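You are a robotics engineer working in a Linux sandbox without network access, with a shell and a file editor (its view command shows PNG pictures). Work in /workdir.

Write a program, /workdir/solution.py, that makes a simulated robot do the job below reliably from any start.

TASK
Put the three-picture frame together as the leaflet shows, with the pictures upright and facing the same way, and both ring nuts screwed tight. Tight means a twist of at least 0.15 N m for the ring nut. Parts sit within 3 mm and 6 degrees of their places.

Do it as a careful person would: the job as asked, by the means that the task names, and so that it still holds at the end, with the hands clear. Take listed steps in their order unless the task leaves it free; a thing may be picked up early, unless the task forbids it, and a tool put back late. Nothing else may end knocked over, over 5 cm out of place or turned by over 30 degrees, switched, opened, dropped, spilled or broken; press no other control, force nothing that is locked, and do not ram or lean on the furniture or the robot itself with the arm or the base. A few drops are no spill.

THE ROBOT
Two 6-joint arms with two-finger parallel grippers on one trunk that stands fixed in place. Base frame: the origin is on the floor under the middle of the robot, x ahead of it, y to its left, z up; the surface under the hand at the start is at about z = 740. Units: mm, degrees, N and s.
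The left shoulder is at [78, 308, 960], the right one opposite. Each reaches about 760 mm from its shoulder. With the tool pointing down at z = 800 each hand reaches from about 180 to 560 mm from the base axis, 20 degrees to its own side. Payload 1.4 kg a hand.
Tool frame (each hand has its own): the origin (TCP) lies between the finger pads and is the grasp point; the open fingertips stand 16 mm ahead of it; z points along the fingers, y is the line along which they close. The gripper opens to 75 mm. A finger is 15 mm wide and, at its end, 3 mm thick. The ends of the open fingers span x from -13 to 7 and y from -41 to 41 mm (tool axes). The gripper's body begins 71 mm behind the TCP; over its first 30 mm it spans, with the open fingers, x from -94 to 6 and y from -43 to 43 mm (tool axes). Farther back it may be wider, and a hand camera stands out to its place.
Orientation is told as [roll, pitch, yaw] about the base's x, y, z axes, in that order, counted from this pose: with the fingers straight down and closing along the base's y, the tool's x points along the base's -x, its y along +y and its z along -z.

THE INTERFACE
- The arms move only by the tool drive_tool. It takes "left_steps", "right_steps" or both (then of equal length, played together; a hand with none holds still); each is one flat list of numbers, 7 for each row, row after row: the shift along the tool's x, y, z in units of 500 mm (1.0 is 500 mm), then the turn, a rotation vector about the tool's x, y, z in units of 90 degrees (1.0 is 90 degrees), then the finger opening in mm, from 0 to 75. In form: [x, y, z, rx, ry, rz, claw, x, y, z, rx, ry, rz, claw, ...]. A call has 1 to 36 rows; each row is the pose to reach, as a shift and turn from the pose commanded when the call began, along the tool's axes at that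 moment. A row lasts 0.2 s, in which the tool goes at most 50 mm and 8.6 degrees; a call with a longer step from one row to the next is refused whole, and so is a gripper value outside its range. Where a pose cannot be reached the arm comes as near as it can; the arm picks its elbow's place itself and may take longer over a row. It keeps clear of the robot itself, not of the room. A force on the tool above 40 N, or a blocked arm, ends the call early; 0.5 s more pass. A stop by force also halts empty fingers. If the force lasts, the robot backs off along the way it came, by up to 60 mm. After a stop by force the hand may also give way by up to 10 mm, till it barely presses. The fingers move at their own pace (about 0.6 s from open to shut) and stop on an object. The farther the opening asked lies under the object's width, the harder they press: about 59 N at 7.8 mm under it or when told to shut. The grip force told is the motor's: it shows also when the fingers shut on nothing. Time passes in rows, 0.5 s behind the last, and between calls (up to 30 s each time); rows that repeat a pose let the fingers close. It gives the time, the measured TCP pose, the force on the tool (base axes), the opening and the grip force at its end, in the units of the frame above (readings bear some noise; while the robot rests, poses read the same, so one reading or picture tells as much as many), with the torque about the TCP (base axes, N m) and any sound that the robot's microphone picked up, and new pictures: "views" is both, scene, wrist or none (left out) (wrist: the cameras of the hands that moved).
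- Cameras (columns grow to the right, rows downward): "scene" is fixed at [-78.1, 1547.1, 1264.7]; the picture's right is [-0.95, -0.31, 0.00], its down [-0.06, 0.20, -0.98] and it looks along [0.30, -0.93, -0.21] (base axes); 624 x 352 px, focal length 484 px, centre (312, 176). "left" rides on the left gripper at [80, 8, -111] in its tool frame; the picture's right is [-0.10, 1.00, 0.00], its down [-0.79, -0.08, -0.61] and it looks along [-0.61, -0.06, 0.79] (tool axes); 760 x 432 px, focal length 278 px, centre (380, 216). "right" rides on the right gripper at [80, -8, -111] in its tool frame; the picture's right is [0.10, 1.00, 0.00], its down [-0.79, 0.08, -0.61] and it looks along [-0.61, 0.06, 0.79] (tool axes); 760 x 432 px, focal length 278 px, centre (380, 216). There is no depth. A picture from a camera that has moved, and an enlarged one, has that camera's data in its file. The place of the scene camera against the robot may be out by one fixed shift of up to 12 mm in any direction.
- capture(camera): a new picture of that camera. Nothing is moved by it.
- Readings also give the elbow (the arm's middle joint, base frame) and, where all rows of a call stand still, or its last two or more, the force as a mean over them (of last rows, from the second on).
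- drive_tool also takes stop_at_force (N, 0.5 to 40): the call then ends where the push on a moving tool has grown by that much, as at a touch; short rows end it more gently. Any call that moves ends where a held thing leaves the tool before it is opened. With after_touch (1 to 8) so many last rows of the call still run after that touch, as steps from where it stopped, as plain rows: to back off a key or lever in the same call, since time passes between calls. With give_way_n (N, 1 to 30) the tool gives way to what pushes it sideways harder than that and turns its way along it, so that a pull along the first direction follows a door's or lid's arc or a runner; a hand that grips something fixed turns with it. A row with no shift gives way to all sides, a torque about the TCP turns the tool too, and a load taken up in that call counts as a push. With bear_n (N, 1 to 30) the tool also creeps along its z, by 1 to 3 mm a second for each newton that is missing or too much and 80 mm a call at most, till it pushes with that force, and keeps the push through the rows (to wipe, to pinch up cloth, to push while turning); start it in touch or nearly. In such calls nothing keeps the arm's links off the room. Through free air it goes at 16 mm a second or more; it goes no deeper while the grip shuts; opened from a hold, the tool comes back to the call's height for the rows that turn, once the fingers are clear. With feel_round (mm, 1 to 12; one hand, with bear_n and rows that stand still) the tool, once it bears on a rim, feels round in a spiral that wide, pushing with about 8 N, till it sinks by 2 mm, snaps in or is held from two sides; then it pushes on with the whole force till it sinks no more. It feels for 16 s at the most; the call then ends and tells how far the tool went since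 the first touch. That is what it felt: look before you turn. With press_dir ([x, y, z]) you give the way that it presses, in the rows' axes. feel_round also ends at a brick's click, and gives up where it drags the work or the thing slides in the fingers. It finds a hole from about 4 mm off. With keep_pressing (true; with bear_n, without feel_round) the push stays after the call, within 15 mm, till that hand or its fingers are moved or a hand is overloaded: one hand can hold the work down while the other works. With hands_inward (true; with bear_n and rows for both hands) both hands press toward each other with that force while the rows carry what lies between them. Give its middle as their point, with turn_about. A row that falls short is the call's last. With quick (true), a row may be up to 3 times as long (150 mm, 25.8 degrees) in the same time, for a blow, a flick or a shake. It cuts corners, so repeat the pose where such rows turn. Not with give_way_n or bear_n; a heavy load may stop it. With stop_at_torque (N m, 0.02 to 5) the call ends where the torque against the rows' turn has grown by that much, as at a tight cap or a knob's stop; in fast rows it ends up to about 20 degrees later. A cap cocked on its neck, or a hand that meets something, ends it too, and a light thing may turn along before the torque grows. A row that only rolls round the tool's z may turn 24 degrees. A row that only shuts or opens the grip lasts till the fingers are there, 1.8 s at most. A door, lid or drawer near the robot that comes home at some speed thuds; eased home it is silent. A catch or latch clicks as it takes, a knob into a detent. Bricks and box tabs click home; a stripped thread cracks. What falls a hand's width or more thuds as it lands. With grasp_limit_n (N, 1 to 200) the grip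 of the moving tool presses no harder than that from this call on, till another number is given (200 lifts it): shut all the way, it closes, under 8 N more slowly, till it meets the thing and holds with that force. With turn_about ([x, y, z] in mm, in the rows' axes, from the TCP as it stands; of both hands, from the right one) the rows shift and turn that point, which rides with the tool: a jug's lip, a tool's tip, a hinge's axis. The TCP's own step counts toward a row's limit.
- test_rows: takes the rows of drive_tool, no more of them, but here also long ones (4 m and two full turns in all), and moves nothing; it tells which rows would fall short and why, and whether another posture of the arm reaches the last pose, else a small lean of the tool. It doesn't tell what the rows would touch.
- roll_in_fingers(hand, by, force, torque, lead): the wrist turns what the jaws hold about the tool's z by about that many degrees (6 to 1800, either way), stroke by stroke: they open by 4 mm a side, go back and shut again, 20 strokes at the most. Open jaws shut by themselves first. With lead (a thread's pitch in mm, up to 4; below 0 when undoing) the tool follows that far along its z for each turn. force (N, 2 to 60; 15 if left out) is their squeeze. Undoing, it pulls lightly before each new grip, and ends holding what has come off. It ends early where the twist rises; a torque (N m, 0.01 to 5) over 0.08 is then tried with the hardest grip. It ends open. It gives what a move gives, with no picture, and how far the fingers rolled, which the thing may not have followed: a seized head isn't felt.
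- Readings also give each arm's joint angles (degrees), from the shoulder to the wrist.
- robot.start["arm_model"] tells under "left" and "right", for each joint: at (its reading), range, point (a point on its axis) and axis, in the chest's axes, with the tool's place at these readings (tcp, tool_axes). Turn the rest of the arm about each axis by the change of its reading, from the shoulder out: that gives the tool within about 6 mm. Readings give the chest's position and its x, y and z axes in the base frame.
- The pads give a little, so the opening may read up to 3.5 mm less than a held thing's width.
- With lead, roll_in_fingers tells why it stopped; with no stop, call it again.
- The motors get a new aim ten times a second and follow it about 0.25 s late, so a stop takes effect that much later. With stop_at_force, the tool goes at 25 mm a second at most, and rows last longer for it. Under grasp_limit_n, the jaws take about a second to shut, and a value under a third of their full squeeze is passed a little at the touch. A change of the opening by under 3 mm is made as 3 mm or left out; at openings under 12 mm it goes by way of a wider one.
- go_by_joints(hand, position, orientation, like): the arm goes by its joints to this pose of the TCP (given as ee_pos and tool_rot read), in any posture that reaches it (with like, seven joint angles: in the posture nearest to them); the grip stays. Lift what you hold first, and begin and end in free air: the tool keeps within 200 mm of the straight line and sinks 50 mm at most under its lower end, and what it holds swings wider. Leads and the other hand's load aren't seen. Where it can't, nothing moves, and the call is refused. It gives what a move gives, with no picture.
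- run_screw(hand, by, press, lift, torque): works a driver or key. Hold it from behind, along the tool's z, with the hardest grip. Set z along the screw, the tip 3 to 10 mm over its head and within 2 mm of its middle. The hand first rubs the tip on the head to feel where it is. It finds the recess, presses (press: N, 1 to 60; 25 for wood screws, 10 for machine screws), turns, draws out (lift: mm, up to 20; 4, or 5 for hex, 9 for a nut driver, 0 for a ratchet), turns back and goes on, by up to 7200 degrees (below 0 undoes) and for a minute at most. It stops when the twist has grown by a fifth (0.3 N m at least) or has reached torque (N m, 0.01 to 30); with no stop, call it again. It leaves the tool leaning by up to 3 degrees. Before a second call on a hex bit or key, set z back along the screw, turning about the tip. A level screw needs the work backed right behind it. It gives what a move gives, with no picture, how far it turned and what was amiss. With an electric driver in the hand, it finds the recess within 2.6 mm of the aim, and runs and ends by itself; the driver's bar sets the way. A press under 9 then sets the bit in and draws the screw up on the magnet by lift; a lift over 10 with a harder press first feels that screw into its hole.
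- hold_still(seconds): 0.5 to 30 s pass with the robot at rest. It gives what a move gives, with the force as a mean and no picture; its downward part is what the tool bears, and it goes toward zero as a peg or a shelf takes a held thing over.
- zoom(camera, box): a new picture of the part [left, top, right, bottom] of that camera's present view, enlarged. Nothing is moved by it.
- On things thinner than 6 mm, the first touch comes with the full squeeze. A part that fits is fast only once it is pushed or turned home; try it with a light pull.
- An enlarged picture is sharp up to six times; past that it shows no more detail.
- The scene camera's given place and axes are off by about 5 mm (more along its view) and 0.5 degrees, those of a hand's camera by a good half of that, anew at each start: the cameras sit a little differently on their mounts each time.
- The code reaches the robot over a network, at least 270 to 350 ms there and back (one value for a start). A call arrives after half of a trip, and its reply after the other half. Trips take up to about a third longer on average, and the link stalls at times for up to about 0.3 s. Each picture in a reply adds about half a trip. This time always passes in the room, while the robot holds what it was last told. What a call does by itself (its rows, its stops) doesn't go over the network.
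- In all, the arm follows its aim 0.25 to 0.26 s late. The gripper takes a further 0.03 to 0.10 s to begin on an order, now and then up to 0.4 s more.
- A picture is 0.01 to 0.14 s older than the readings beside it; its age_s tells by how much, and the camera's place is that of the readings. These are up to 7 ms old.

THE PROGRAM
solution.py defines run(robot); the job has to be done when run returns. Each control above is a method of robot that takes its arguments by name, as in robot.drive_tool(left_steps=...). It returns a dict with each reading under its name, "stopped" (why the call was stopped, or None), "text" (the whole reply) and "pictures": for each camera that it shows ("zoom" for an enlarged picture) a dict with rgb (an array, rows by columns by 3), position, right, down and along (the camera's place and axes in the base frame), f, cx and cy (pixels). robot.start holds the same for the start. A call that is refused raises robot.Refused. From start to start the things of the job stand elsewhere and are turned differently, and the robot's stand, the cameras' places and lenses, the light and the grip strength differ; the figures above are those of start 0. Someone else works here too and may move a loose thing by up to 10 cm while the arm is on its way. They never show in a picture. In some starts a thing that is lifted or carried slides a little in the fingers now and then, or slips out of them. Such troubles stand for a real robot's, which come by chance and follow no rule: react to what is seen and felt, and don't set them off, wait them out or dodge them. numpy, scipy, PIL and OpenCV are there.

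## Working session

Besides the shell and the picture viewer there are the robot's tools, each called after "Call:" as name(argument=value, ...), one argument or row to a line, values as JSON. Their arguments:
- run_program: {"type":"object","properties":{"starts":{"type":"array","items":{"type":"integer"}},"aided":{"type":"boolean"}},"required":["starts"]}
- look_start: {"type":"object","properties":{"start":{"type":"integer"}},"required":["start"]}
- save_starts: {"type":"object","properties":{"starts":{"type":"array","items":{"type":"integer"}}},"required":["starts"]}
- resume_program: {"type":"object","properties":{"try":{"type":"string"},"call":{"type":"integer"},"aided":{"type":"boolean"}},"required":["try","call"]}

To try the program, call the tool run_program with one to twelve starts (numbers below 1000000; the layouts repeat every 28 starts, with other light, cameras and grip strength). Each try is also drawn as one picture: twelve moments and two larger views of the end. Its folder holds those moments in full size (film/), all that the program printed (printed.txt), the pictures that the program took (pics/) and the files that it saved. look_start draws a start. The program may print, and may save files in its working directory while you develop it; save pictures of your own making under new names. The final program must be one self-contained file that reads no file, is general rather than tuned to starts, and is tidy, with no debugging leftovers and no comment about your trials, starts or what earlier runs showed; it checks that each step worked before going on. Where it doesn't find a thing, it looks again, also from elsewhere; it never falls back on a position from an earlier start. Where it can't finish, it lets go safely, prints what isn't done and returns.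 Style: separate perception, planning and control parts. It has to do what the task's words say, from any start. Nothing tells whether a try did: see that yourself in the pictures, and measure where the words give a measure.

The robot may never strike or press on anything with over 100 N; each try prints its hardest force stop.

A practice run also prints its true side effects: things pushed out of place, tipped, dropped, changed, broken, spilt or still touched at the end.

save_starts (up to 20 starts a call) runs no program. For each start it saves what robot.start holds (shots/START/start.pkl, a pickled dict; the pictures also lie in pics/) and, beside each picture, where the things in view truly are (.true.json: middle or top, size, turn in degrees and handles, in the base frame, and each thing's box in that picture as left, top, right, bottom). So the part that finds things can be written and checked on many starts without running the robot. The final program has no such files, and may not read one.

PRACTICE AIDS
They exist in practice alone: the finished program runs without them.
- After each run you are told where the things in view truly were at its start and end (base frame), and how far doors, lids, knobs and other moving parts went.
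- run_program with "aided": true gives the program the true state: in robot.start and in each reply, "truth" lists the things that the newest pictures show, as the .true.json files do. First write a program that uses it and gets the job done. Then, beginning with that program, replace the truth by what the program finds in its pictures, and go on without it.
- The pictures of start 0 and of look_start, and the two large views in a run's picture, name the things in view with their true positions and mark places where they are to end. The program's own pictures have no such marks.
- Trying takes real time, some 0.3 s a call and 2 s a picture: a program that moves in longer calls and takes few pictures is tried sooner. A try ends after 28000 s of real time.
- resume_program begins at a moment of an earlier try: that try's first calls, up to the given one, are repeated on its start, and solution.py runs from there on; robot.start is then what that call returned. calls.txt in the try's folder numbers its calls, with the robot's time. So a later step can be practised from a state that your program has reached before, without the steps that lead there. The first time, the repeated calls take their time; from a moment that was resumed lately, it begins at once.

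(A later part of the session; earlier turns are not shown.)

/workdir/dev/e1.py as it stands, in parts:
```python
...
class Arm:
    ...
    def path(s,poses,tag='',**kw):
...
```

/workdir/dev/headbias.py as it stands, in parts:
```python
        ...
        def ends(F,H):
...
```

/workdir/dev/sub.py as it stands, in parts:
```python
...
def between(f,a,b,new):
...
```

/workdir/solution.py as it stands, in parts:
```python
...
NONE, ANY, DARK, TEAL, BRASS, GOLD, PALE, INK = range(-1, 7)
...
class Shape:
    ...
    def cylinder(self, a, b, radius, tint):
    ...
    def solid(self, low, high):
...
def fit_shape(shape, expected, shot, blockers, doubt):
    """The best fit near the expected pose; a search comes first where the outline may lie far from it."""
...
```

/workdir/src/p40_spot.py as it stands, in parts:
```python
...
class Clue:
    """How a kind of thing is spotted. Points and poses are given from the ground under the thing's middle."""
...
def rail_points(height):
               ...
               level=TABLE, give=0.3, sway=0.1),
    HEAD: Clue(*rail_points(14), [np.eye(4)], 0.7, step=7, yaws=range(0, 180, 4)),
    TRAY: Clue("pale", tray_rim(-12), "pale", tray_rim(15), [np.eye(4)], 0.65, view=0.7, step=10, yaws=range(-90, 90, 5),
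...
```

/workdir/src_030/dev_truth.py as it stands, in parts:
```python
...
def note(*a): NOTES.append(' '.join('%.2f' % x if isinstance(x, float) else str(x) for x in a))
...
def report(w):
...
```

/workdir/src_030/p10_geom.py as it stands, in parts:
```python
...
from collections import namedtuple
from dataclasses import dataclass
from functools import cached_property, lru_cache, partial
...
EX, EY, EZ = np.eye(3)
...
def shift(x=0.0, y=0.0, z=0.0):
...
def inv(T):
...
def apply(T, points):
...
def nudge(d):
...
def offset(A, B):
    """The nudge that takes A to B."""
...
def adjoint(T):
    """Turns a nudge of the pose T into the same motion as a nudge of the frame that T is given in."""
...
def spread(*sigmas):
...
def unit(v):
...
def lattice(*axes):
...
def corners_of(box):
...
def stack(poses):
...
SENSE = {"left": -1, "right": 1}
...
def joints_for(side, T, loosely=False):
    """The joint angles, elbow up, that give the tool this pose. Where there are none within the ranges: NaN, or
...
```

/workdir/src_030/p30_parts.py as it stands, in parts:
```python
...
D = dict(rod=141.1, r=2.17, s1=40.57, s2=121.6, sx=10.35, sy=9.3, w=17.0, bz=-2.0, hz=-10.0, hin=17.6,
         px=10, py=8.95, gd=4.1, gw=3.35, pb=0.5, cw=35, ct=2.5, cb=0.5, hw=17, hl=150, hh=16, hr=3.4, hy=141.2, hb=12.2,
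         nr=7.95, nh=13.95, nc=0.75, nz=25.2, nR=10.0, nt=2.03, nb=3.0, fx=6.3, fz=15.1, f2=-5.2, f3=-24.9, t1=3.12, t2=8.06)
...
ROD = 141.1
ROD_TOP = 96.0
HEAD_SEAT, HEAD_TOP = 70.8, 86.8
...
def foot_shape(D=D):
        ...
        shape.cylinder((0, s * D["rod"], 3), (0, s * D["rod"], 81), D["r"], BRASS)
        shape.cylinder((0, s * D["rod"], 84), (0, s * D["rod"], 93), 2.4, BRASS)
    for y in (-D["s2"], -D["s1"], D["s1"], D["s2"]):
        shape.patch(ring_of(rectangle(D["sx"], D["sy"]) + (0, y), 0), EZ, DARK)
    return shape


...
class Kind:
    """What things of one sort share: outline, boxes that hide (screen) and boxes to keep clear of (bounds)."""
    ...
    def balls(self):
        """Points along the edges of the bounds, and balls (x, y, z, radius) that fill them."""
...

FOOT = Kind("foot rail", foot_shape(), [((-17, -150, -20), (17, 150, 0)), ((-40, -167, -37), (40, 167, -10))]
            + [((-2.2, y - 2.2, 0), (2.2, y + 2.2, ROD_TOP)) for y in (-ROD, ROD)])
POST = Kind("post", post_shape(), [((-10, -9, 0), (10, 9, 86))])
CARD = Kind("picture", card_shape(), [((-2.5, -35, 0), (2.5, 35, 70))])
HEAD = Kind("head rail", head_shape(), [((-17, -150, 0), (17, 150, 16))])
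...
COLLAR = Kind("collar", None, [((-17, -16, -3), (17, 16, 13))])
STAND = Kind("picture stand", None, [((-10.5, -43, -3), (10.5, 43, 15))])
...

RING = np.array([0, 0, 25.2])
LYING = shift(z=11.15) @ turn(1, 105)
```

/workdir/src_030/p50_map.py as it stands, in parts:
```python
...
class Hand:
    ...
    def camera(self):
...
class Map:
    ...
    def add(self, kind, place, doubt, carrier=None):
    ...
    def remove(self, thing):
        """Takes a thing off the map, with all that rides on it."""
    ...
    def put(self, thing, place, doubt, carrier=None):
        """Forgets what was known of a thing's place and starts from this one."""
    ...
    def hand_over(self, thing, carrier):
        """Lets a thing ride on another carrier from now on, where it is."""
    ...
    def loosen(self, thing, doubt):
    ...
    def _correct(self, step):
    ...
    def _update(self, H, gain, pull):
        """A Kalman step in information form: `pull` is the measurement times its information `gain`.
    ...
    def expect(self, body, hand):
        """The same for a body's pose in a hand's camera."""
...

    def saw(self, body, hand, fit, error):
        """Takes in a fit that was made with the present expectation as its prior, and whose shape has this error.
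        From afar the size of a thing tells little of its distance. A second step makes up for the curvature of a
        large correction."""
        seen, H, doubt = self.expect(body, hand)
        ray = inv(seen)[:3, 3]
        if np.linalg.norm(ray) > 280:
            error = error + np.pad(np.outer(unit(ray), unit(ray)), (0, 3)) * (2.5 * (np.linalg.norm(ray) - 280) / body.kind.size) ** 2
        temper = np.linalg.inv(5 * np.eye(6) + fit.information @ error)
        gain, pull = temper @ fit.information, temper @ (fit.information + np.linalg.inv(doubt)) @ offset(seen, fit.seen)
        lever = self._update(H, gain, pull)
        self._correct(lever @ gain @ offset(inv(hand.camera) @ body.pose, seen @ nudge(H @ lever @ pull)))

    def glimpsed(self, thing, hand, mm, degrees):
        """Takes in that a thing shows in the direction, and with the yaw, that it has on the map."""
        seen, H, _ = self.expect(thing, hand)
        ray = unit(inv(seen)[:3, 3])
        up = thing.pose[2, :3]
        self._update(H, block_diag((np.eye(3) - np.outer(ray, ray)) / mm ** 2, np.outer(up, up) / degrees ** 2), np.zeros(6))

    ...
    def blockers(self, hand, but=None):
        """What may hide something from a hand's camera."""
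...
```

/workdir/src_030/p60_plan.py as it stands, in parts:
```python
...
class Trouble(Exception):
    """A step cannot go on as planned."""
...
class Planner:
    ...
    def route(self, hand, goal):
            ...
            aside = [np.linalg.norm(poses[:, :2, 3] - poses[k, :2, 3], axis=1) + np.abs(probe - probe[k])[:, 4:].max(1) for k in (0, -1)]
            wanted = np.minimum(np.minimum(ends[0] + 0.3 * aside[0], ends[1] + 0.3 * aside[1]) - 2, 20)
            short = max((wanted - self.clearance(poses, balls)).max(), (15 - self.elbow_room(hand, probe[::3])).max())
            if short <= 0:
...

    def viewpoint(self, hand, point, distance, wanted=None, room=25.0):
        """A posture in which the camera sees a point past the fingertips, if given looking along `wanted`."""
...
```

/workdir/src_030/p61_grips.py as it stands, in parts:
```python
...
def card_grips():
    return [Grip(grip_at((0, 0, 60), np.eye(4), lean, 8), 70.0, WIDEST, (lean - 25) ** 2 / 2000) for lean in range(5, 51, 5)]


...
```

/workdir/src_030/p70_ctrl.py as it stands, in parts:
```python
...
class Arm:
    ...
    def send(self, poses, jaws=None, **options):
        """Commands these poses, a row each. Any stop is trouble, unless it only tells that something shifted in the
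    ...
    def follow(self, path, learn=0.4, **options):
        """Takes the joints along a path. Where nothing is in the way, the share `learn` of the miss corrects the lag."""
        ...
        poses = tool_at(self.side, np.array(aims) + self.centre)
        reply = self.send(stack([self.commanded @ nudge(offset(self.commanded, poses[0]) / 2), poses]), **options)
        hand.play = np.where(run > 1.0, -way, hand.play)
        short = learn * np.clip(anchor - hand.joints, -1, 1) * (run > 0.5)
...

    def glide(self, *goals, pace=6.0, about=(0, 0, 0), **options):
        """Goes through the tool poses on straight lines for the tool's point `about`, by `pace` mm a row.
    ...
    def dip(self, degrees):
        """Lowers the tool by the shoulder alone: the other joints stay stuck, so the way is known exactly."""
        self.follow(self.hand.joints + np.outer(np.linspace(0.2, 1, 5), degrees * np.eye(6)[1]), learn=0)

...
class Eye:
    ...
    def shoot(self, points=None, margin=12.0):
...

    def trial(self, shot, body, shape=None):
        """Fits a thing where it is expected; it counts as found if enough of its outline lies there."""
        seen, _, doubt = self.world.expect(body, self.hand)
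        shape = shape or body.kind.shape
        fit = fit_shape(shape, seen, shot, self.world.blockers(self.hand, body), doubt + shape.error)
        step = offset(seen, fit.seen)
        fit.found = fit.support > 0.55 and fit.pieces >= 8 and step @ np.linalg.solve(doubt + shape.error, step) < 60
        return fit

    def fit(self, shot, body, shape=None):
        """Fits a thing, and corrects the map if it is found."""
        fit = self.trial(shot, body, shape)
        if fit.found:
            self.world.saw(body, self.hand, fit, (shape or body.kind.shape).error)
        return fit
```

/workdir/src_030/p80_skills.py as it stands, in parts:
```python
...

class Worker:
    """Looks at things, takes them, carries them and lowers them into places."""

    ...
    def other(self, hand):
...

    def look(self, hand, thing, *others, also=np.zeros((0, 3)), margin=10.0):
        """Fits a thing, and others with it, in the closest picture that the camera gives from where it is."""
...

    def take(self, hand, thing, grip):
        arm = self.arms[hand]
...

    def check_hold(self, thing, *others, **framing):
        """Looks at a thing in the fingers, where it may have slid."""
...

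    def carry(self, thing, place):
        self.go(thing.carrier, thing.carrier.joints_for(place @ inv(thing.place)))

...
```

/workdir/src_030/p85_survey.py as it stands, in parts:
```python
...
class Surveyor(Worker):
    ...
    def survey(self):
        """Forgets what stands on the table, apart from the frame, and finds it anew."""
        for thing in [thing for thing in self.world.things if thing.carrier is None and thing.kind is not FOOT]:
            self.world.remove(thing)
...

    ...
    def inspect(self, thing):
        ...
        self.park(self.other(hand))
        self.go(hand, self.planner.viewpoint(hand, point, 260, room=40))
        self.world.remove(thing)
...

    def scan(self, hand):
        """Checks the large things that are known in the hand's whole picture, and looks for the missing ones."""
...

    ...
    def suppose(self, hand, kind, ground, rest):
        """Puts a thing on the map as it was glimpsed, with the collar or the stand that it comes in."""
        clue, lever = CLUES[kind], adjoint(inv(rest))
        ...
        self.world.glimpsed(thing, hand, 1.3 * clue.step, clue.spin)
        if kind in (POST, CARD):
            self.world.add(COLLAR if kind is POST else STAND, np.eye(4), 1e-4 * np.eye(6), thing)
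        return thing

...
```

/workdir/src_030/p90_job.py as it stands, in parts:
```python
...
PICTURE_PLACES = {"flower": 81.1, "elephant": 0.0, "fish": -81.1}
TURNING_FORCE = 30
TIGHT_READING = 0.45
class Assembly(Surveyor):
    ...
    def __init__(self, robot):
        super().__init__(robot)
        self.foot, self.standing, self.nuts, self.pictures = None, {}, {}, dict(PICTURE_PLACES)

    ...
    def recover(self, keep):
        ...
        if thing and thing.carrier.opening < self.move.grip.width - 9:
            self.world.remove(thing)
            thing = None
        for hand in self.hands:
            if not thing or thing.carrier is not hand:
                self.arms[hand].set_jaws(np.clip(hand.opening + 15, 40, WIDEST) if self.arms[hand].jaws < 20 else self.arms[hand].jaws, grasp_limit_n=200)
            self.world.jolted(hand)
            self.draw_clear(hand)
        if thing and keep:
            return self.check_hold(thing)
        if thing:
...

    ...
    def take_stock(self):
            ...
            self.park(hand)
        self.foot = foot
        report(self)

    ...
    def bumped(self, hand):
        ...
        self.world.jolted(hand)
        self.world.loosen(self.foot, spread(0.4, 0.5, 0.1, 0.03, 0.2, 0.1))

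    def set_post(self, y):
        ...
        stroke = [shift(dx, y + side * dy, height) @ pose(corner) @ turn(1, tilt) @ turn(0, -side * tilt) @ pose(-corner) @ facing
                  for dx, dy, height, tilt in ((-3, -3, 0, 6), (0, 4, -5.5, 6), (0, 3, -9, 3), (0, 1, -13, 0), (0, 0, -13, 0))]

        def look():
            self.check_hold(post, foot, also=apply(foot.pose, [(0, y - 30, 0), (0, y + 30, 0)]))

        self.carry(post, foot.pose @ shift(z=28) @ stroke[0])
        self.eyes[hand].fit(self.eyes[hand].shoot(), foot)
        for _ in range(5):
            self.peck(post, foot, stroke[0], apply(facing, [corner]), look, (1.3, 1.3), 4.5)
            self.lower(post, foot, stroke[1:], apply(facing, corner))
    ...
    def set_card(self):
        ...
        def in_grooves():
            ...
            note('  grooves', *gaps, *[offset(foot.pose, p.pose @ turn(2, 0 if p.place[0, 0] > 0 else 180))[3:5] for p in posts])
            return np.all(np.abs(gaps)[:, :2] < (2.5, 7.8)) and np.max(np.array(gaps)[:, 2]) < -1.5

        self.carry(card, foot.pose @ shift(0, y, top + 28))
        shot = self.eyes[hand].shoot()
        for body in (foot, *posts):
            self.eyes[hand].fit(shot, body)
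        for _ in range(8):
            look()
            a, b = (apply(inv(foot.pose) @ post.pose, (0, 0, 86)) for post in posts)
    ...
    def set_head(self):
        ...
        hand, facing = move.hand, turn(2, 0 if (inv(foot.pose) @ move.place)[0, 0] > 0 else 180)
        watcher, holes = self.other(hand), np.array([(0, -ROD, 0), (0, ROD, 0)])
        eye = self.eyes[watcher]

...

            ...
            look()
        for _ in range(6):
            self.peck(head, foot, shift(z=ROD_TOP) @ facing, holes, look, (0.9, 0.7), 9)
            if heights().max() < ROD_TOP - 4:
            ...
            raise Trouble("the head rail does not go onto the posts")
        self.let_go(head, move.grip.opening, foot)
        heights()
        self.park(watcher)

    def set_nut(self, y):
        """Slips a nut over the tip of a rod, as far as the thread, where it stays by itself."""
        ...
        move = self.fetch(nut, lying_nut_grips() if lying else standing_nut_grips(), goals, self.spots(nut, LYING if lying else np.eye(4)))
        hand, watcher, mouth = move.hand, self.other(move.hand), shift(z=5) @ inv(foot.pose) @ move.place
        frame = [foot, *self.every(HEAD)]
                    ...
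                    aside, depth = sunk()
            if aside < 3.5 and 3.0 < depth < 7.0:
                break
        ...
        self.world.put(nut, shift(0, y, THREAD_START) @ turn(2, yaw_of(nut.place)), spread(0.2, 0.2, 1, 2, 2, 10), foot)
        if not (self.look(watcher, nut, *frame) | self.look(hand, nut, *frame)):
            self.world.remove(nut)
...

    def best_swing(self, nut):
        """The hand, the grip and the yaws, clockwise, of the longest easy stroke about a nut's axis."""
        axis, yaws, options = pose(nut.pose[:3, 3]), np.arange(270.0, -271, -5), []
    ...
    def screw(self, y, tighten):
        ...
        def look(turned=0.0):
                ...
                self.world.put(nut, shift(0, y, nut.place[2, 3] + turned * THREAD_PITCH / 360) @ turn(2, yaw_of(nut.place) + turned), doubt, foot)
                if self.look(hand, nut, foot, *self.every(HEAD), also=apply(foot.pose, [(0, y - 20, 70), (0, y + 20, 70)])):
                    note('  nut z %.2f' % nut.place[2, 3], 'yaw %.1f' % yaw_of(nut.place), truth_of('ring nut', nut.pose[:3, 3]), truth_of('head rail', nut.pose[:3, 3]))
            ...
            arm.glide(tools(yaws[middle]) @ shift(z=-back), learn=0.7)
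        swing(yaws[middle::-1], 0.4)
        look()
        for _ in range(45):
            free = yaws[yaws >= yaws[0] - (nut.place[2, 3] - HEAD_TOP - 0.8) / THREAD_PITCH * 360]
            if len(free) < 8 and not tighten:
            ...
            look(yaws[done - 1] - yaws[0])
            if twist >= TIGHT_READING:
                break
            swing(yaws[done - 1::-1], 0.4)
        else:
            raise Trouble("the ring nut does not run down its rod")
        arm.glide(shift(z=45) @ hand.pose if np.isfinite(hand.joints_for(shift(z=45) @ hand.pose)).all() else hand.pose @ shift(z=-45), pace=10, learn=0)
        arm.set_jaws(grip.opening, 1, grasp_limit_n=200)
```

```bash
cd /workdir; python3 - <<'E'
import sys; sys.path.insert(0,'dev'); from sub import *
sub('p40_spot.py','''HEAD: Clue(*rail_points(14), [np.eye(4)], 0.7, step=7, yaws=range(0, 180, 4)),''',
 '''HEAD: Clue(*rail_points(14), [shift(y=y) for y in range(-60, 61, 20)], 0.7, support=0.8, step=7, yaws=range(0, 180, 4)),''')
sub('p30_parts.py','''        shape.cylinder((0, s * D["rod"], 84), (0, s * D["rod"], 93), 2.4, BRASS)
''','''        shape.cylinder((0, s * D["rod"], 84), (0, s * D["rod"], 93), 2.4, BRASS)
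        shape.solid((-1.8, s * ROD - 1.8, 0), (1.8, s * ROD + 1.8, ROD_TOP))
''','''[((-17, -150, -20), (17, 150, 0)), ((-40, -167, -37), (40, 167, -10))]
            + [((-2.2, y - 2.2, 0), (2.2, y + 2.2, ROD_TOP)) for y in (-ROD, ROD)])
''','''[((-17, -150, -20), (17, 150, 0))] + [((-2.2, y - 2.2, 0), (2.2, y + 2.2, ROD_TOP)) for y in (-ROD, ROD)])
HOLDER = Kind("holder", None, [((-40, -167, -37), (40, 167, -11))])
''','''RING = np.array''','''SUPPORTS = {FOOT: HOLDER, POST: COLLAR, CARD: STAND}
RING = np.array''')
between('p50_map.py','    def saw(self','    def glimpsed','''    def saw(self, body, hand, fit, error):
        """Takes in a fit that was made with the present expectation as its prior, and whose shape has this error.

        From afar the size of a thing tells little of its distance. Like pictures err alike, so a fit counts for
        little where the map knows better already. A second step makes up for the curvature of a large correction.
        """
        seen, H, doubt = self.expect(body, hand)
        ray = inv(seen)[:3, 3]
        if np.linalg.norm(ray) > 280:
            error = error + np.pad(np.outer(unit(ray), unit(ray)), (0, 3)) * (2.5 * (np.linalg.norm(ray) - 280) / body.kind.size) ** 2
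        temper = np.linalg.inv(10 * np.eye(6) + fit.information @ error)
        news = np.linalg.matrix_power(temper @ fit.information @ doubt, 2)
        temper = (np.eye(6) - np.linalg.inv(np.eye(6) + news)) @ temper
        gain, pull = temper @ fit.information, temper @ (fit.information + np.linalg.inv(doubt)) @ offset(seen, fit.seen)
        lever = self._update(H, gain, pull)
        self._correct(lever @ gain @ offset(inv(hand.camera) @ body.pose, seen @ nudge(H @ lever @ pull)))

''')
between('p70_ctrl.py','    def trial(self',None,'''    def trial(self, shot, body, shape=None):
        """Fits a thing where it is expected. The fit agrees if enough of the outline lies there, and the thing
        counts as found if enough of it shows as well."""
        seen, _, doubt = self.world.expect(body, self.hand)
        shape = shape or body.kind.shape
        fit = fit_shape(shape, seen, shot, self.world.blockers(self.hand, body), doubt + shape.error)
        step = offset(seen, fit.seen)
        fit.agrees = fit.support > max(0.55, 0.95 - 0.05 * fit.pieces) and step @ np.linalg.solve(doubt + shape.error, step) < 60
        fit.found = fit.agrees and fit.pieces >= 8
        return fit

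    def fit(self, shot, body, shape=None):
        """Fits a thing, and corrects the map if the fit agrees."""
        fit = self.trial(shot, body, shape)
        if fit.agrees:
            self.world.saw(body, self.hand, fit, (shape or body.kind.shape).error)
        return fit


''')
sub('p70_ctrl.py','''        reply = self.send(stack([self.commanded @ nudge(offset(self.commanded, poses[0]) / 2), poses]), **options)
''','''        first = offset(self.commanded, poses[0])
        halfway = [self.commanded @ nudge(first / 2)] if np.abs(first / (30, 30, 30, 4, 4, 4)).max() > 1 else []
        reply = self.send(stack([*halfway, poses]), **options)
''','''        self.follow(self.hand.joints + np.outer(np.linspace(0.2, 1, 5), degrees * np.eye(6)[1]), learn=0)''',
'''        self.follow(self.hand.joints + np.outer((0.6, 1), degrees * np.eye(6)[1]), learn=0)''')
sub('p60_plan.py','''            wanted = np.minimum(np.minimum(ends[0] + 0.3 * aside[0], ends[1] + 0.3 * aside[1]) - 2, 20)
''','''            wanted = np.minimum(np.minimum(ends[0] + 0.3 * aside[0], ends[1] + 0.3 * aside[1]) - 2, 20) - 20 * (aside[0] < 5)
''')
sub('p61_grips.py','''(lean - 25) ** 2 / 2000) for lean in range(5, 51, 5)]''','''(lean - 25) ** 2 / 5000) for lean in range(10, 61, 5)]''')
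sub('p80_skills.py','''class Worker:''','''Lookout = namedtuple("Lookout", "hand joints")


class Worker:''')
between('p80_skills.py','    def look(self','    def take(self','''    def look(self, hand, thing, *others, frame=None, margin=10.0):
        """Fits a thing, and others with it, in the closest picture of it (or of the points `frame`) that the camera
        gives from where it is. Tells whether the thing was found."""
        shot = self.eyes[hand].shoot(apply(thing.pose, thing.kind.balls[:, :3]) if frame is None else frame, margin)
        return [self.eyes[hand].fit(shot, body).found for body in (*others, thing)][-1]

    def look_from(self, lookouts, frames, thing, *others, margin=10.0):
        """The same for several frames from each lookout; a lookout without joint angles is where its hand is."""
        def way(lookout):
            return 0 if lookout.joints is None else np.abs(lookout.joints - lookout.hand.joints).max()

        found = []
        for lookout in sorted(lookouts, key=way):
            if way(lookout) > 3:
                self.go(*lookout)
            found.append(any([self.look(lookout.hand, thing, *others, frame=frame, margin=margin) for frame in frames]))
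        return found

''')
between('p80_skills.py','    def check_hold(self','    def carry(self','''    def check_hold(self, thing, *others, lookouts=(), frames=(None,)):
        """Looks at a thing in the fingers, where it may have slid."""
        lever = adjoint(inv(thing.place))
        for slide, margin in ((spread(0.3, 0.05, 0.3, 0.1, 0.5, 0.1), 10), (spread(4, 0.3, 4, 1, 8, 1), 25)):
            self.world.loosen(thing, lever @ slide @ lever.T)
            found = self.look_from(lookouts or [Lookout(thing.carrier, None)], frames, thing, *others, margin=margin)
            if all(found):
                break
        if not any(found):
            raise Trouble(f"the {thing.kind.name} is not seen in the fingers")

''')
sub('p85_survey.py','''thing.carrier is None and thing.kind is not FOOT]''','''thing.carrier is None and thing.kind not in (FOOT, HOLDER)]''',
'''        if kind in (POST, CARD):
            self.world.add(COLLAR if kind is POST else STAND, np.eye(4), 1e-4 * np.eye(6), thing)
''','''        if kind in SUPPORTS:
            self.world.add(SUPPORTS[kind], np.eye(4), 1e-4 * np.eye(6), thing)
''','with the collar or the stand that it comes in','with the holder, collar or stand that it comes in')
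between('p85_survey.py','''        self.go(hand, self.planner.viewpoint(hand, point, 260, room=40))''','    def scan(','''        self.world.remove(thing)
        for wanted in ((0.5, 0, -1), (0.4, 0.7, -1), (0.4, -0.7, -1)):
            self.go(hand, self.planner.viewpoint(hand, point, 260, np.array(wanted), 50))
            self.scan(hand)
            if thing.kind not in self.missing():
                return self.every(thing.kind)[-1]
        raise Trouble(f"the {thing.kind.name} is not where it was")

''')
sub('p10_geom.py','from dataclasses','from contextlib import suppress\nfrom dataclasses')
f='p90_job.py'
sub(f,'''        self.foot, self.standing, self.nuts''','''        self.foot, self.holder, self.standing, self.nuts''','''= None, {}, {}, dict(''','''= None, None, {}, {}, dict(''',
'''        self.foot = foot
        report(self)''','''        self.foot, self.holder = foot, self.every(HOLDER)[0]
        self.world.hand_over(self.holder, None)
        self.world.put(foot, np.eye(4), HOLDER_PLAY, self.holder)
        report(self)''',
'''        self.world.loosen(self.foot, spread(0.4, 0.5, 0.1, 0.03, 0.2, 0.1))
''','''        self.world.put(self.foot, np.eye(4), HOLDER_PLAY, self.holder)

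    def watch(self, thing, frames, others, sights=()):
        """Sets up two views of the place on the frame where a held thing is to go in: the holding hand's and one
        across it, or else the free hand's along two sights. Returns the lookouts, and what looks from them."""
        hand, watcher = thing.carrier, self.other(thing.carrier)
        frames = [apply(self.foot.pose, corners_of(box)) for box in frames]
        point, lookouts = np.mean(frames, (0, 1)), [] if sights else [Lookout(hand, None)]
        across = unit(np.cross(point - hand.camera[:3, 3], EZ))
        for wanted in sights or [np.array([across, -across]) - 0.4 * EZ]:
            with suppress(Trouble):
                joints = self.planner.viewpoint(watcher, point, 270 if sights else 230, np.array(wanted), 18)
                self.go(watcher, joints)
                lookouts.append(Lookout(watcher, joints))
                note('  view', unit(point - hand.camera[:3, 3]), point - watcher.camera[:3, 3], 'q', hand.joints)
                shot = self.eyes[watcher].shoot()
                for body in others:
                    self.eyes[watcher].fit(shot, body)
        shot = self.eyes[hand].shoot()
        for body in others:
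            self.eyes[hand].fit(shot, body)
        return (partial(self.check_hold, thing, *others, lookouts=lookouts, frames=frames),
                partial(self.look_from, lookouts, frames, thing, *others))
''','TURNING_FORCE = 30','HOLDER_PLAY = spread(0.35, 0.5, 0.05, 0.03, 0.2, 0.1)\nTURNING_FORCE = 30',
'Returns the lookouts, and what looks from them.','''Returns two ways to look from them: at the thing
        in the fingers, and at the thing let go.''')
sub(f,'((-3, -3, 0, 6), (0, 4, -5.5, 6), (0, 3, -9, 3), (0, 1, -13, 0), (0, 0, -13, 0))','((-3, -3, 0, 6), (2, 4, -5.5, 6), (2, 3, -9, 3), (0.5, 1, -13, 0), (0, 0, -13, 0))',
'''
        def look():
            self.check_hold(post, foot, also=apply(foot.pose, [(0, y - 30, 0), (0, y + 30, 0)]))

        self.carry(post, foot.pose @ shift(z=28) @ stroke[0])
        self.eyes[hand].fit(self.eyes[hand].shoot(), foot)
''','''        self.carry(post, foot.pose @ shift(z=28) @ stroke[0])
        look, _ = self.watch(post, [((-12, y - 25, -10), (12, y + 25, 75))], [foot])
''','''        def look():
            self.check_hold(card, *posts, also=apply(foot.pose, [(0, y - 50, top - 25), (0, y + 50, top - 25)]))

''','','''        shot = self.eyes[hand].shoot()
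        for body in (foot, *posts):
            self.eyes[hand].fit(shot, body)
        for _ in range(8):
''','''        look, _ = self.watch(card, [((-10, y - 50, top - 30), (10, y + 50, top + 70))], [foot, *posts])
        for _ in range(8):
''','(2.5, 7.8)','(2.5, 8.2)')
between(f,'''        watcher, holes = self.other(hand)''','''        for _ in range(6):
            self.peck(head''','''        side, holes = -SENSE[hand.side], np.array([(0, -ROD, 0), (0, ROD, 0)])

        def heights():
            self.bumped(hand)
            look()
            note('  ends', *(apply(inv(foot.pose) @ head.pose @ facing, holes) - holes))
            return apply(inv(foot.pose) @ head.pose, holes)[:, 2]

        self.carry(head, foot.pose @ shift(z=ROD_TOP + 25) @ facing)
        self.check_hold(head, foot)
        look, look_after = self.watch(head, [((-17, y - 25, 0), (17, y + 25, 125)) for y in (-125, 125)], [foot],
                                      [(1, 0.7 * side, -0.5), (-0.35, side, -0.6)])
        self.world.loosen(head, spread(0, 12, 0, 0, 0, 0))
        look()
''')
sub(f,'''        self.let_go(head, move.grip.opening, foot)
        heights()
        self.park(watcher)
''','''        self.let_go(head, move.grip.opening, foot)
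        look_after()
        note('  ends after', *(apply(inv(foot.pose) @ head.pose @ facing, holes) - holes))
        self.world.put(head, shift(z=HEAD_SEAT) @ facing, spread(0.6, 0.6, 0.15, 0.04, 0.3, 0.2), foot)
''')
between(f,'''        hand, watcher, mouth = move.hand''','''        for _ in range(6):
            rate = self.peck(nut''','''        hand, mouth = move.hand, shift(z=5) @ inv(foot.pose) @ move.place

        def sunk():
            self.bumped(hand)
            look()
            note('  nut at', offset(foot.pose @ mouth, nut.pose))
            miss = (inv(foot.pose @ top) @ nut.pose)[:3, 3]
            return np.hypot(*miss[:2]), -miss[2]

        self.carry(nut, foot.pose @ shift(z=25) @ mouth)
        look, look_after = self.watch(nut, [((-12, y - 20, 55), (12, y + 15, 140))], [foot, *self.every(HEAD)])
''')
sub(f,'aside < 3.5 and 3.0 < depth < 7.0','aside < 3.5 and depth > 3.0','''        if not (self.look(watcher, nut, *frame) | self.look(hand, nut, *frame)):''','''        if not any(look_after()):''',
'''        self.park(watcher)

    def best_swing''','''
    def best_swing''','((-12, y - 20, 55), (12, y + 15, 140))','((-12, y - 18, 55), (12, y + 18, 140))',
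'''also=apply(foot.pose, [(0, y - 20, 70), (0, y + 20, 70)])):''','''frame=apply(foot.pose, lattice((-12, 12), (y - 20, y + 20), (70, 130)))):''',
'''        swing(yaws[middle::-1], 0.4)
        look()
''','''        swing(yaws[middle::-1], 0.4)
        look()
        now = 0
''','''            if twist >= TIGHT_READING:
                break
            swing(yaws[done - 1::-1], 0.4)
''','''            if twist >= TIGHT_READING:
                now = done - 1
                break
            swing(yaws[done - 1::-1], 0.4)
''','''        arm.glide(shift(z=45) @ hand.pose if np.isfinite(hand.joints_for(shift(z=45) @ hand.pose)).all() else hand.pose @ shift(z=-45), pace=10, learn=0)
''','''        swing(np.linspace(yaws[now], yaws[middle], abs(now - middle) + 1))
        arm.glide(tools(yaws[middle]) @ shift(z=-45), pace=10, learn=0)
''')
E
grep -n 'also=' src/*.py; grep -n "lean = \|FINGERS_DOWN @ shift" src/p90_job.py; ./mk.sh src/dev_truth.py src/dev_full.py && echo ok; python3 -m pyflakes solution.py 2>/dev/null | head
```

```text
src/dev_post.py:11:    def look(): w.check_hold(nut, foot, also=apply(foot.pose, [(0, ROD, 40)]))
src/dev_post.py:18:        W.loosen(nut, spread([1] * 3, 2, 2, 8)); ok = w.look(hand, nut, foot, also=apply(foot.pose, [(0, ROD, 70)])); p = inv(foot.pose) @ nut.pose
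ok
```

```bash
cd /workdir; (timeout 600 top -b -d 60 -n 9 | grep -A6 'PID' | grep -v PID > /tmp/top.log 2>&1 &)
```

```text
(no output)
```

Call:
run_program(
  starts=[0,2,4,6,7,11,13,17],
  aided=true,
)

```text
start 0: the program ran to its end; ended at 2386 s after 1119 calls; force stops 0; side effects: none; picture: runs/033_start0/film.png
truly, at the start (base frame, mm): grooved post middle [358.0, 239.0, 788.0], turned -96.0 degrees; grooved post middle [349.0, 149.0, 788.0], turned -96.0 degrees; grooved post middle [427.0, 232.0, 788.0], turned -96.0 degrees; grooved post middle [418.0, 142.0, 788.0], turned -96.0 degrees; small flower picture middle [439.0, -479.0, 780.0], turned -92.0 degrees; small elephant picture middle [339.0, -477.0, 780.0], turned -92.0 degrees; small fish picture middle [539.0, -482.0, 780.0], turned -92.0 degrees; head rail middle [442.0, -381.0, 753.0], turned -2.0 degrees; ring nut middle [597.0, 177.0, 751.0], turned -161.0 degrees; ring nut middle [535.0, 88.0, 751.0], turned -138.0 degrees; foot rail middle [465.0, -130.0, 815.0], turned -90.0 degrees; frame holder middle [465.0, -130.0, 753.0], turned -90.0 degrees; small picture tray middle [440.0, -443.0, 749.0], turned -92.0 degrees; frame post tray middle [452.0, 179.0, 748.0], turned -96.0 degrees
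truly, at the end (base frame, mm): grooved post middle [466.0, -8.0, 810.0], turned -90.0 degrees; grooved post middle [465.0, -170.0, 810.0], turned -90.0 degrees; grooved post middle [466.0, -89.0, 810.0], turned -90.0 degrees; grooved post middle [465.0, -251.0, 810.0], turned -90.0 degrees; small flower picture middle [466.0, -49.0, 812.0], turned -90.0 degrees; small elephant picture middle [466.0, -130.0, 812.0], turned -90.0 degrees; small fish picture middle [466.0, -211.0, 812.0], turned -90.0 degrees; head rail middle [465.0, -130.0, 856.0], turned 90.0 degrees; ring nut middle [466.0, 11.0, 882.0], turned 15.0 degrees; small picture tray middle [440.0, -443.0, 749.0], turned -92.0 degrees; frame post tray middle [452.0, 178.0, 748.0], turned -96.0 degrees; foot rail middle [465.0, -130.0, 815.0], turned -90.0 degrees; frame holder middle [465.0, -130.0, 753.0], turned -90.0 degrees
Trouble: the left arm cannot reach.
Trouble: the left arm cannot reach.
Trouble: drive_tool was refused: row 29 steps farther than a row can; nothing moved.
Trouble: drive_tool was refused: row 29 steps farther than a row can; nothing moved.
Trouble: drive_tool was refused: row 1 steps farther than a row can; nothing moved.
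Trouble: the ring nut is not seen on its rod.
Trouble: the ring nut is not seen on its rod.
Trouble: the ring nut is not seen on its rod.
Trouble: the ring nut is not seen on its rod.
The frame is put together.

start 2: the program ran to its end; ended at 2427 s after 1233 calls; force stops 0; side effects: none; picture: runs/033_start2/film.png
truly, at the start (base frame, mm): grooved post middle [302.0, 237.0, 788.0], turned -92.0 degrees; grooved post middle [298.0, 147.0, 788.0], turned -92.0 degrees; grooved post middle [372.0, 234.0, 788.0], turned -92.0 degrees; grooved post middle [368.0, 144.0, 788.0], turned -92.0 degrees; small flower picture middle [405.0, -495.0, 780.0], turned -84.0 degrees; small elephant picture middle [306.0, -505.0, 780.0], turned -84.0 degrees; small fish picture middle [505.0, -485.0, 780.0], turned -84.0 degrees; head rail middle [396.0, -397.0, 753.0], turned 6.0 degrees; ring nut middle [493.0, 162.0, 751.0], turned -165.0 degrees; ring nut middle [527.0, 235.0, 751.0], turned 62.0 degrees; foot rail middle [415.0, -130.0, 815.0], turned -90.0 degrees; frame holder middle [415.0, -130.0, 753.0], turned -90.0 degrees; frame post tray middle [400.0, 183.0, 748.0], turned -92.0 degrees; small picture tray middle [402.0, -459.0, 749.0], turned -84.0 degrees; picture frame leaflet middle [712.0, -57.0, 873.0], turned -91.0 degrees
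truly, at the end (base frame, mm): grooved post middle [415.0, -8.0, 810.0], turned -89.0 degrees; grooved post middle [416.0, -170.0, 810.0], turned -90.0 degrees; grooved post middle [415.0, -89.0, 810.0], turned 89.0 degrees; grooved post middle [415.0, -251.0, 810.0], turned -90.0 degrees; small flower picture middle [415.0, -48.0, 812.0], turned -90.0 degrees; small elephant picture middle [416.0, -129.0, 812.0], turned -90.0 degrees; small fish picture middle [416.0, -210.0, 812.0], turned -90.0 degrees; head rail middle [415.0, -130.0, 856.0], turned 90.0 degrees; ring nut middle [415.0, -270.0, 882.0], turned 131.0 degrees; ring nut middle [415.0, 12.0, 882.0], turned -65.0 degrees; small picture tray middle [402.0, -459.0, 749.0], turned -84.0 degrees; frame post tray middle [400.0, 183.0, 748.0], turned -92.0 degrees; foot rail middle [415.0, -129.0, 815.0], turned -90.0 degrees; frame holder middle [415.0, -130.0, 753.0], turned -90.0 degrees
Trouble: the post does not go into its socket.
Trouble: the post does not go into its socket.
Trouble: the right arm has no clear way.
Trouble: the left arm was stopped: stopped in row 11 (left hand): the held thing left the tool; the commanded pose is now the measured one.
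Trouble: the left arm was stopped: stopped in row 3 (left hand): the held thing left the tool; the commanded pose is now the measured one.
Trouble: the left arm was stopped: stopped in row 3 (left hand): the held thing left the tool; the commanded pose is now the measured one.
Trouble: the left arm was stopped: stopped in row 3 (left hand): the held thing left the tool; the commanded pose is now the measured one.
Trouble: the left arm was stopped: stopped in row 3 (left hand): the held thing left the tool; the commanded pose is now the measured one.
The frame is put together.

start 4: the program ran to its end; ended at 2075 s after 988 calls; force stops 0; side effects: none; picture: runs/033_start4/film.png
truly, at the start (base frame, mm): grooved post middle [377.0, 236.0, 788.0], turned -94.0 degrees; grooved post middle [371.0, 146.0, 788.0], turned -94.0 degrees; grooved post middle [447.0, 231.0, 788.0], turned -94.0 degrees; grooved post middle [441.0, 141.0, 788.0], turned -94.0 degrees; small flower picture middle [471.0, -499.0, 780.0], turned -94.0 degrees; small elephant picture middle [371.0, -492.0, 780.0], turned -94.0 degrees; small fish picture middle [571.0, -505.0, 780.0], turned -94.0 degrees; head rail middle [478.0, -401.0, 753.0], turned -4.0 degrees; ring nut middle [589.0, 131.0, 751.0], turned -65.0 degrees; ring nut middle [572.0, 195.0, 751.0], turned -30.0 degrees; foot rail middle [515.0, -130.0, 815.0], turned -90.0 degrees; frame holder middle [515.0, -130.0, 753.0], turned -90.0 degrees; small picture tray middle [474.0, -463.0, 749.0], turned -94.0 degrees; frame post tray middle [473.0, 179.0, 748.0], turned -94.0 degrees
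truly, at the end (base frame, mm): grooved post middle [516.0, -9.0, 810.0], turned -90.0 degrees; grooved post middle [515.0, -251.0, 810.0], turned -90.0 degrees; grooved post middle [515.0, -89.0, 810.0], turned -90.0 degrees; grooved post middle [515.0, -170.0, 810.0], turned -90.0 degrees; small flower picture middle [516.0, -49.0, 812.0], turned -90.0 degrees; small elephant picture middle [515.0, -130.0, 812.0], turned -90.0 degrees; head rail middle [515.0, -130.0, 856.0], turned 90.0 degrees; ring nut middle [516.0, 11.0, 882.0], turned 21.0 degrees; small picture tray middle [474.0, -463.0, 749.0], turned -94.0 degrees; frame post tray middle [473.0, 179.0, 748.0], turned -94.0 degrees
The frame is put together.

start 6: the program ran to its end; ended at 1085 s after 536 calls; force stops 0; side effects: none; picture: runs/033_start6/film.png
truly, at the start (base frame, mm): grooved post middle [370.0, 390.0, 788.0], turned -90.0 degrees; grooved post middle [370.0, 300.0, 788.0], turned -90.0 degrees; grooved post middle [440.0, 390.0, 788.0], turned -90.0 degrees; grooved post middle [440.0, 300.0, 788.0], turned -90.0 degrees; small flower picture middle [526.0, -349.0, 780.0], turned -90.0 degrees; small elephant picture middle [426.0, -349.0, 780.0], turned -90.0 degrees; small fish picture middle [626.0, -349.0, 780.0], turned -90.0 degrees; head rail middle [526.0, -251.0, 753.0], turned 0.0 degrees; ring nut middle [561.0, 299.0, 751.0], turned 177.0 degrees; ring nut middle [592.0, 347.0, 751.0], turned 8.0 degrees; frame post tray middle [470.0, 340.0, 748.0], turned -90.0 degrees; small picture tray middle [526.0, -313.0, 749.0], turned -90.0 degrees
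truly, at the end (base frame, mm): grooved post middle [370.0, 390.0, 788.0], turned -90.0 degrees; grooved post middle [408.0, 21.0, 783.0], turned 180.0 degrees; grooved post middle [516.0, -21.0, 810.0], turned -90.0 degrees; grooved post middle [440.0, 300.0, 788.0], turned -90.0 degrees; small flower picture middle [526.0, -349.0, 780.0], turned -90.0 degrees; small elephant picture middle [426.0, -349.0, 780.0], turned -90.0 degrees; small fish picture middle [626.0, -349.0, 780.0], turned -90.0 degrees; head rail middle [526.0, -251.0, 753.0], turned 0.0 degrees; ring nut middle [561.0, 299.0, 751.0], turned 177.0 degrees; ring nut middle [592.0, 347.0, 751.0], turned 8.0 degrees; frame post tray middle [470.0, 340.0, 748.0], turned -90.0 degrees; small picture tray middle [526.0, -313.0, 749.0], turned -90.0 degrees
Trouble: the post is not where it was.
Trouble: the post is not where it was.
Trouble: the post is not where it was.
Trouble: the post is not where it was.
Trouble: the post is not where it was.
Trouble: no way was found to take the post.
Not done: post 2; post 3; post 4; picture 1; picture 2; picture 3; the head rail; putting on the right ring nut; running down the right ring nut; putting on the left ring nut; tightening the left ring nut; tightening the right ring nut; checking the left ring nut.

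start 7: the program ran to its end; ended at 995 s after 497 calls; force stops 0; side effects: none; picture: runs/033_start7/film.png
truly, at the start (base frame, mm): grooved post middle [400.0, 240.0, 788.0], turned -90.0 degrees; grooved post middle [400.0, 150.0, 788.0], turned -90.0 degrees; grooved post middle [470.0, 240.0, 788.0], turned -90.0 degrees; grooved post middle [470.0, 150.0, 788.0], turned -90.0 degrees; small flower picture middle [512.0, -500.0, 780.0], turned -90.0 degrees; small elephant picture middle [412.0, -500.0, 780.0], turned -90.0 degrees; small fish picture middle [612.0, -499.0, 780.0], turned -90.0 degrees; head rail middle [511.0, -402.0, 753.0], turned 0.0 degrees; ring nut middle [570.0, 240.0, 763.0], turned -90.0 degrees; ring nut middle [664.0, 75.0, 746.0], turned -66.0 degrees; small picture tray middle [512.0, -464.0, 749.0], turned -90.0 degrees; frame post tray middle [500.0, 190.0, 748.0], turned -90.0 degrees
truly, at the end (base frame, mm): grooved post middle [400.0, 240.0, 788.0], turned -90.0 degrees; grooved post middle [497.0, -170.0, 812.0], turned -90.0 degrees; grooved post middle [470.0, 240.0, 788.0], turned -90.0 degrees; grooved post middle [409.0, -130.0, 783.0], turned -45.0 degrees; small flower picture middle [512.0, -500.0, 780.0], turned -90.0 degrees; small elephant picture middle [412.0, -500.0, 780.0], turned -90.0 degrees; small fish picture middle [612.0, -499.0, 780.0], turned -90.0 degrees; head rail middle [511.0, -402.0, 753.0], turned 0.0 degrees; ring nut middle [570.0, 240.0, 763.0], turned -90.0 degrees; ring nut middle [664.0, 75.0, 746.0], turned -66.0 degrees; small picture tray middle [512.0, -464.0, 749.0], turned -90.0 degrees; frame post tray middle [500.0, 190.0, 748.0], turned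 -90.0 degrees
Trouble: the post does not go into its socket.
Trouble: the post does not go into its socket.
Trouble: the post does not go into its socket.
Trouble: the post does not go into its socket.
Trouble: the post does not go into its socket.
Not done: post 2; post 3; post 4; picture 1; picture 2; picture 3; the head rail; putting on the right ring nut; running down the right ring nut; putting on the left ring nut; tightening the left ring nut; tightening the right ring nut; checking the left ring nut.

start 11: the program ran to its end; ended at 1543 s after 759 calls; force stops 0; side effects: tf holder was pushed out of place; picture: runs/033_start11/film.png
truly, at the start (base frame, mm): grooved post middle [404.0, 319.0, 788.0], turned -89.0 degrees; grooved post middle [406.0, 229.0, 788.0], turned -89.0 degrees; grooved post middle [474.0, 321.0, 788.0], turned -89.0 degrees; grooved post middle [476.0, 231.0, 788.0], turned -89.0 degrees; small flower picture middle [479.0, -392.0, 780.0], turned -84.0 degrees; small elephant picture middle [380.0, -401.0, 780.0], turned -84.0 degrees; small fish picture middle [579.0, -382.0, 780.0], turned -84.0 degrees; head rail middle [470.0, -294.0, 753.0], turned 6.0 degrees; ring nut middle [653.0, 322.0, 752.0], turned 19.0 degrees; ring nut middle [576.0, 233.0, 763.0], turned -89.0 degrees; small picture tray middle [476.0, -356.0, 749.0], turned -84.0 degrees; frame post tray middle [505.0, 271.0, 748.0], turned -89.0 degrees
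truly, at the end (base frame, mm): grooved post middle [486.0, -64.0, 812.0], turned 93.0 degrees; grooved post middle [501.0, -307.0, 812.0], turned -87.0 degrees; grooved post middle [491.0, -145.0, 812.0], turned -87.0 degrees; grooved post middle [497.0, -226.0, 812.0], turned -87.0 degrees; small flower picture middle [488.0, -105.0, 814.0], turned -86.0 degrees; small elephant picture middle [494.0, -186.0, 814.0], turned -86.0 degrees; small fish picture middle [499.0, -266.0, 814.0], turned -87.0 degrees; head rail middle [350.0, -89.0, 828.0], turned 19.0 degrees; ring nut middle [653.0, 322.0, 752.0], turned 18.0 degrees; ring nut middle [576.0, 233.0, 763.0], turned -89.0 degrees; small picture tray middle [464.0, -458.0, 749.0], turned -91.0 degrees; frame post tray middle [505.0, 271.0, 748.0], turned -89.0 degrees; foot rail middle [494.0, -186.0, 817.0], turned -87.0 degrees; frame holder middle [503.0, -185.0, 753.0], turned -87.0 degrees
Trouble: the head rail does not go onto the rods.
Trouble: the head rail is not seen in the fingers.
Trouble: the right arm was stopped: stopped in row 18 (right hand): the held thing left the tool; the commanded pose is now the measured one.
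Trouble: no head rail is to be seen.
Trouble: no head rail is to be seen.
Not done: the head rail; putting on the right ring nut; running down the right ring nut; putting on the left ring nut; tightening the left ring nut; tightening the right ring nut; checking the left ring nut.

start 13: the program ran to its end; ended at 2242 s after 1067 calls; force stops 0; side effects: none; picture: runs/033_start13/film.png
truly, at the start (base frame, mm): grooved post middle [349.0, 263.0, 788.0], turned -88.0 degrees; grooved post middle [352.0, 173.0, 788.0], turned -88.0 degrees; grooved post middle [419.0, 265.0, 788.0], turned -88.0 degrees; grooved post middle [422.0, 175.0, 788.0], turned -88.0 degrees; small flower picture middle [429.0, -426.0, 780.0], turned -90.0 degrees; small elephant picture middle [329.0, -426.0, 780.0], turned -90.0 degrees; small fish picture middle [529.0, -426.0, 780.0], turned -90.0 degrees; head rail middle [429.0, -328.0, 753.0], turned 0.0 degrees; ring nut middle [527.0, 153.0, 751.0], turned -43.0 degrees; ring nut middle [537.0, 216.0, 751.0], turned 41.0 degrees; foot rail middle [465.0, -80.0, 815.0], turned -90.0 degrees; frame holder middle [465.0, -80.0, 753.0], turned -90.0 degrees; small picture tray middle [429.0, -390.0, 749.0], turned -90.0 degrees; frame post tray middle [451.0, 216.0, 748.0], turned -88.0 degrees
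truly, at the end (base frame, mm): grooved post middle [465.0, 42.0, 810.0], turned -90.0 degrees; grooved post middle [465.0, -120.0, 810.0], turned 90.0 degrees; grooved post middle [466.0, -39.0, 810.0], turned -90.0 degrees; grooved post middle [465.0, -201.0, 810.0], turned -90.0 degrees; small flower picture middle [465.0, 1.0, 812.0], turned -90.0 degrees; small elephant picture middle [465.0, -80.0, 812.0], turned -90.0 degrees; small fish picture middle [465.0, -160.0, 812.0], turned -90.0 degrees; head rail middle [465.0, -79.0, 856.0], turned 90.0 degrees; ring nut middle [466.0, 61.0, 882.0], turned 34.0 degrees; ring nut middle [465.0, -221.0, 882.0], turned -36.0 degrees; small picture tray middle [429.0, -390.0, 749.0], turned -90.0 degrees; frame post tray middle [451.0, 216.0, 748.0], turned -88.0 degrees
Trouble: the ring nut is not in the fingers.
Trouble: the ring nut is not in the fingers.
Trouble: the right arm was stopped: stopped in row 3 (right hand): the held thing left the tool; the commanded pose is now the measured one.
Trouble: the right arm was stopped: stopped in row 3 (right hand): the held thing left the tool; the commanded pose is now the measured one.
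The frame is put together.

start 17: the program ran to its end; ended at 2443 s after 1208 calls; force stops 0; side effects: none; picture: runs/033_start17/film.png
truly, at the start (base frame, mm): grooved post middle [382.0, 387.0, 788.0], turned -88.0 degrees; grooved post middle [385.0, 297.0, 788.0], turned -88.0 degrees; grooved post middle [452.0, 389.0, 788.0], turned -88.0 degrees; grooved post middle [455.0, 299.0, 788.0], turned -88.0 degrees; small flower picture middle [453.0, -395.0, 780.0], turned -87.0 degrees; small elephant picture middle [353.0, -400.0, 780.0], turned -87.0 degrees; small fish picture middle [553.0, -390.0, 780.0], turned -87.0 degrees; head rail middle [448.0, -297.0, 753.0], turned 3.0 degrees; ring nut middle [586.0, 319.0, 751.0], turned -14.0 degrees; ring nut middle [572.0, 265.0, 751.0], turned 77.0 degrees; small picture tray middle [451.0, -359.0, 749.0], turned -87.0 degrees; foot rail middle [465.0, -30.0, 815.0], turned -90.0 degrees; frame holder middle [465.0, -30.0, 753.0], turned -90.0 degrees; frame post tray middle [484.0, 340.0, 748.0], turned -88.0 degrees
truly, at the end (base frame, mm): grooved post middle [465.0, 92.0, 810.0], turned 90.0 degrees; grooved post middle [465.0, 11.0, 810.0], turned -90.0 degrees; grooved post middle [465.0, -70.0, 810.0], turned -91.0 degrees; grooved post middle [465.0, -151.0, 810.0], turned -90.0 degrees; small flower picture middle [465.0, 51.0, 812.0], turned -90.0 degrees; small elephant picture middle [465.0, -29.0, 812.0], turned -90.0 degrees; small fish picture middle [464.0, -111.0, 812.0], turned -90.0 degrees; head rail middle [465.0, -29.0, 856.0], turned 90.0 degrees; ring nut middle [465.0, 112.0, 882.0], turned -63.0 degrees; ring nut middle [464.0, -170.0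, 882.0], turned -8.0 degrees; small picture tray middle [451.0, -359.0, 749.0], turned -87.0 degrees; frame post tray middle [484.0, 340.0, 748.0], turned -88.0 degrees
Trouble: the head rail does not go onto the rods.
The frame is put together.
```

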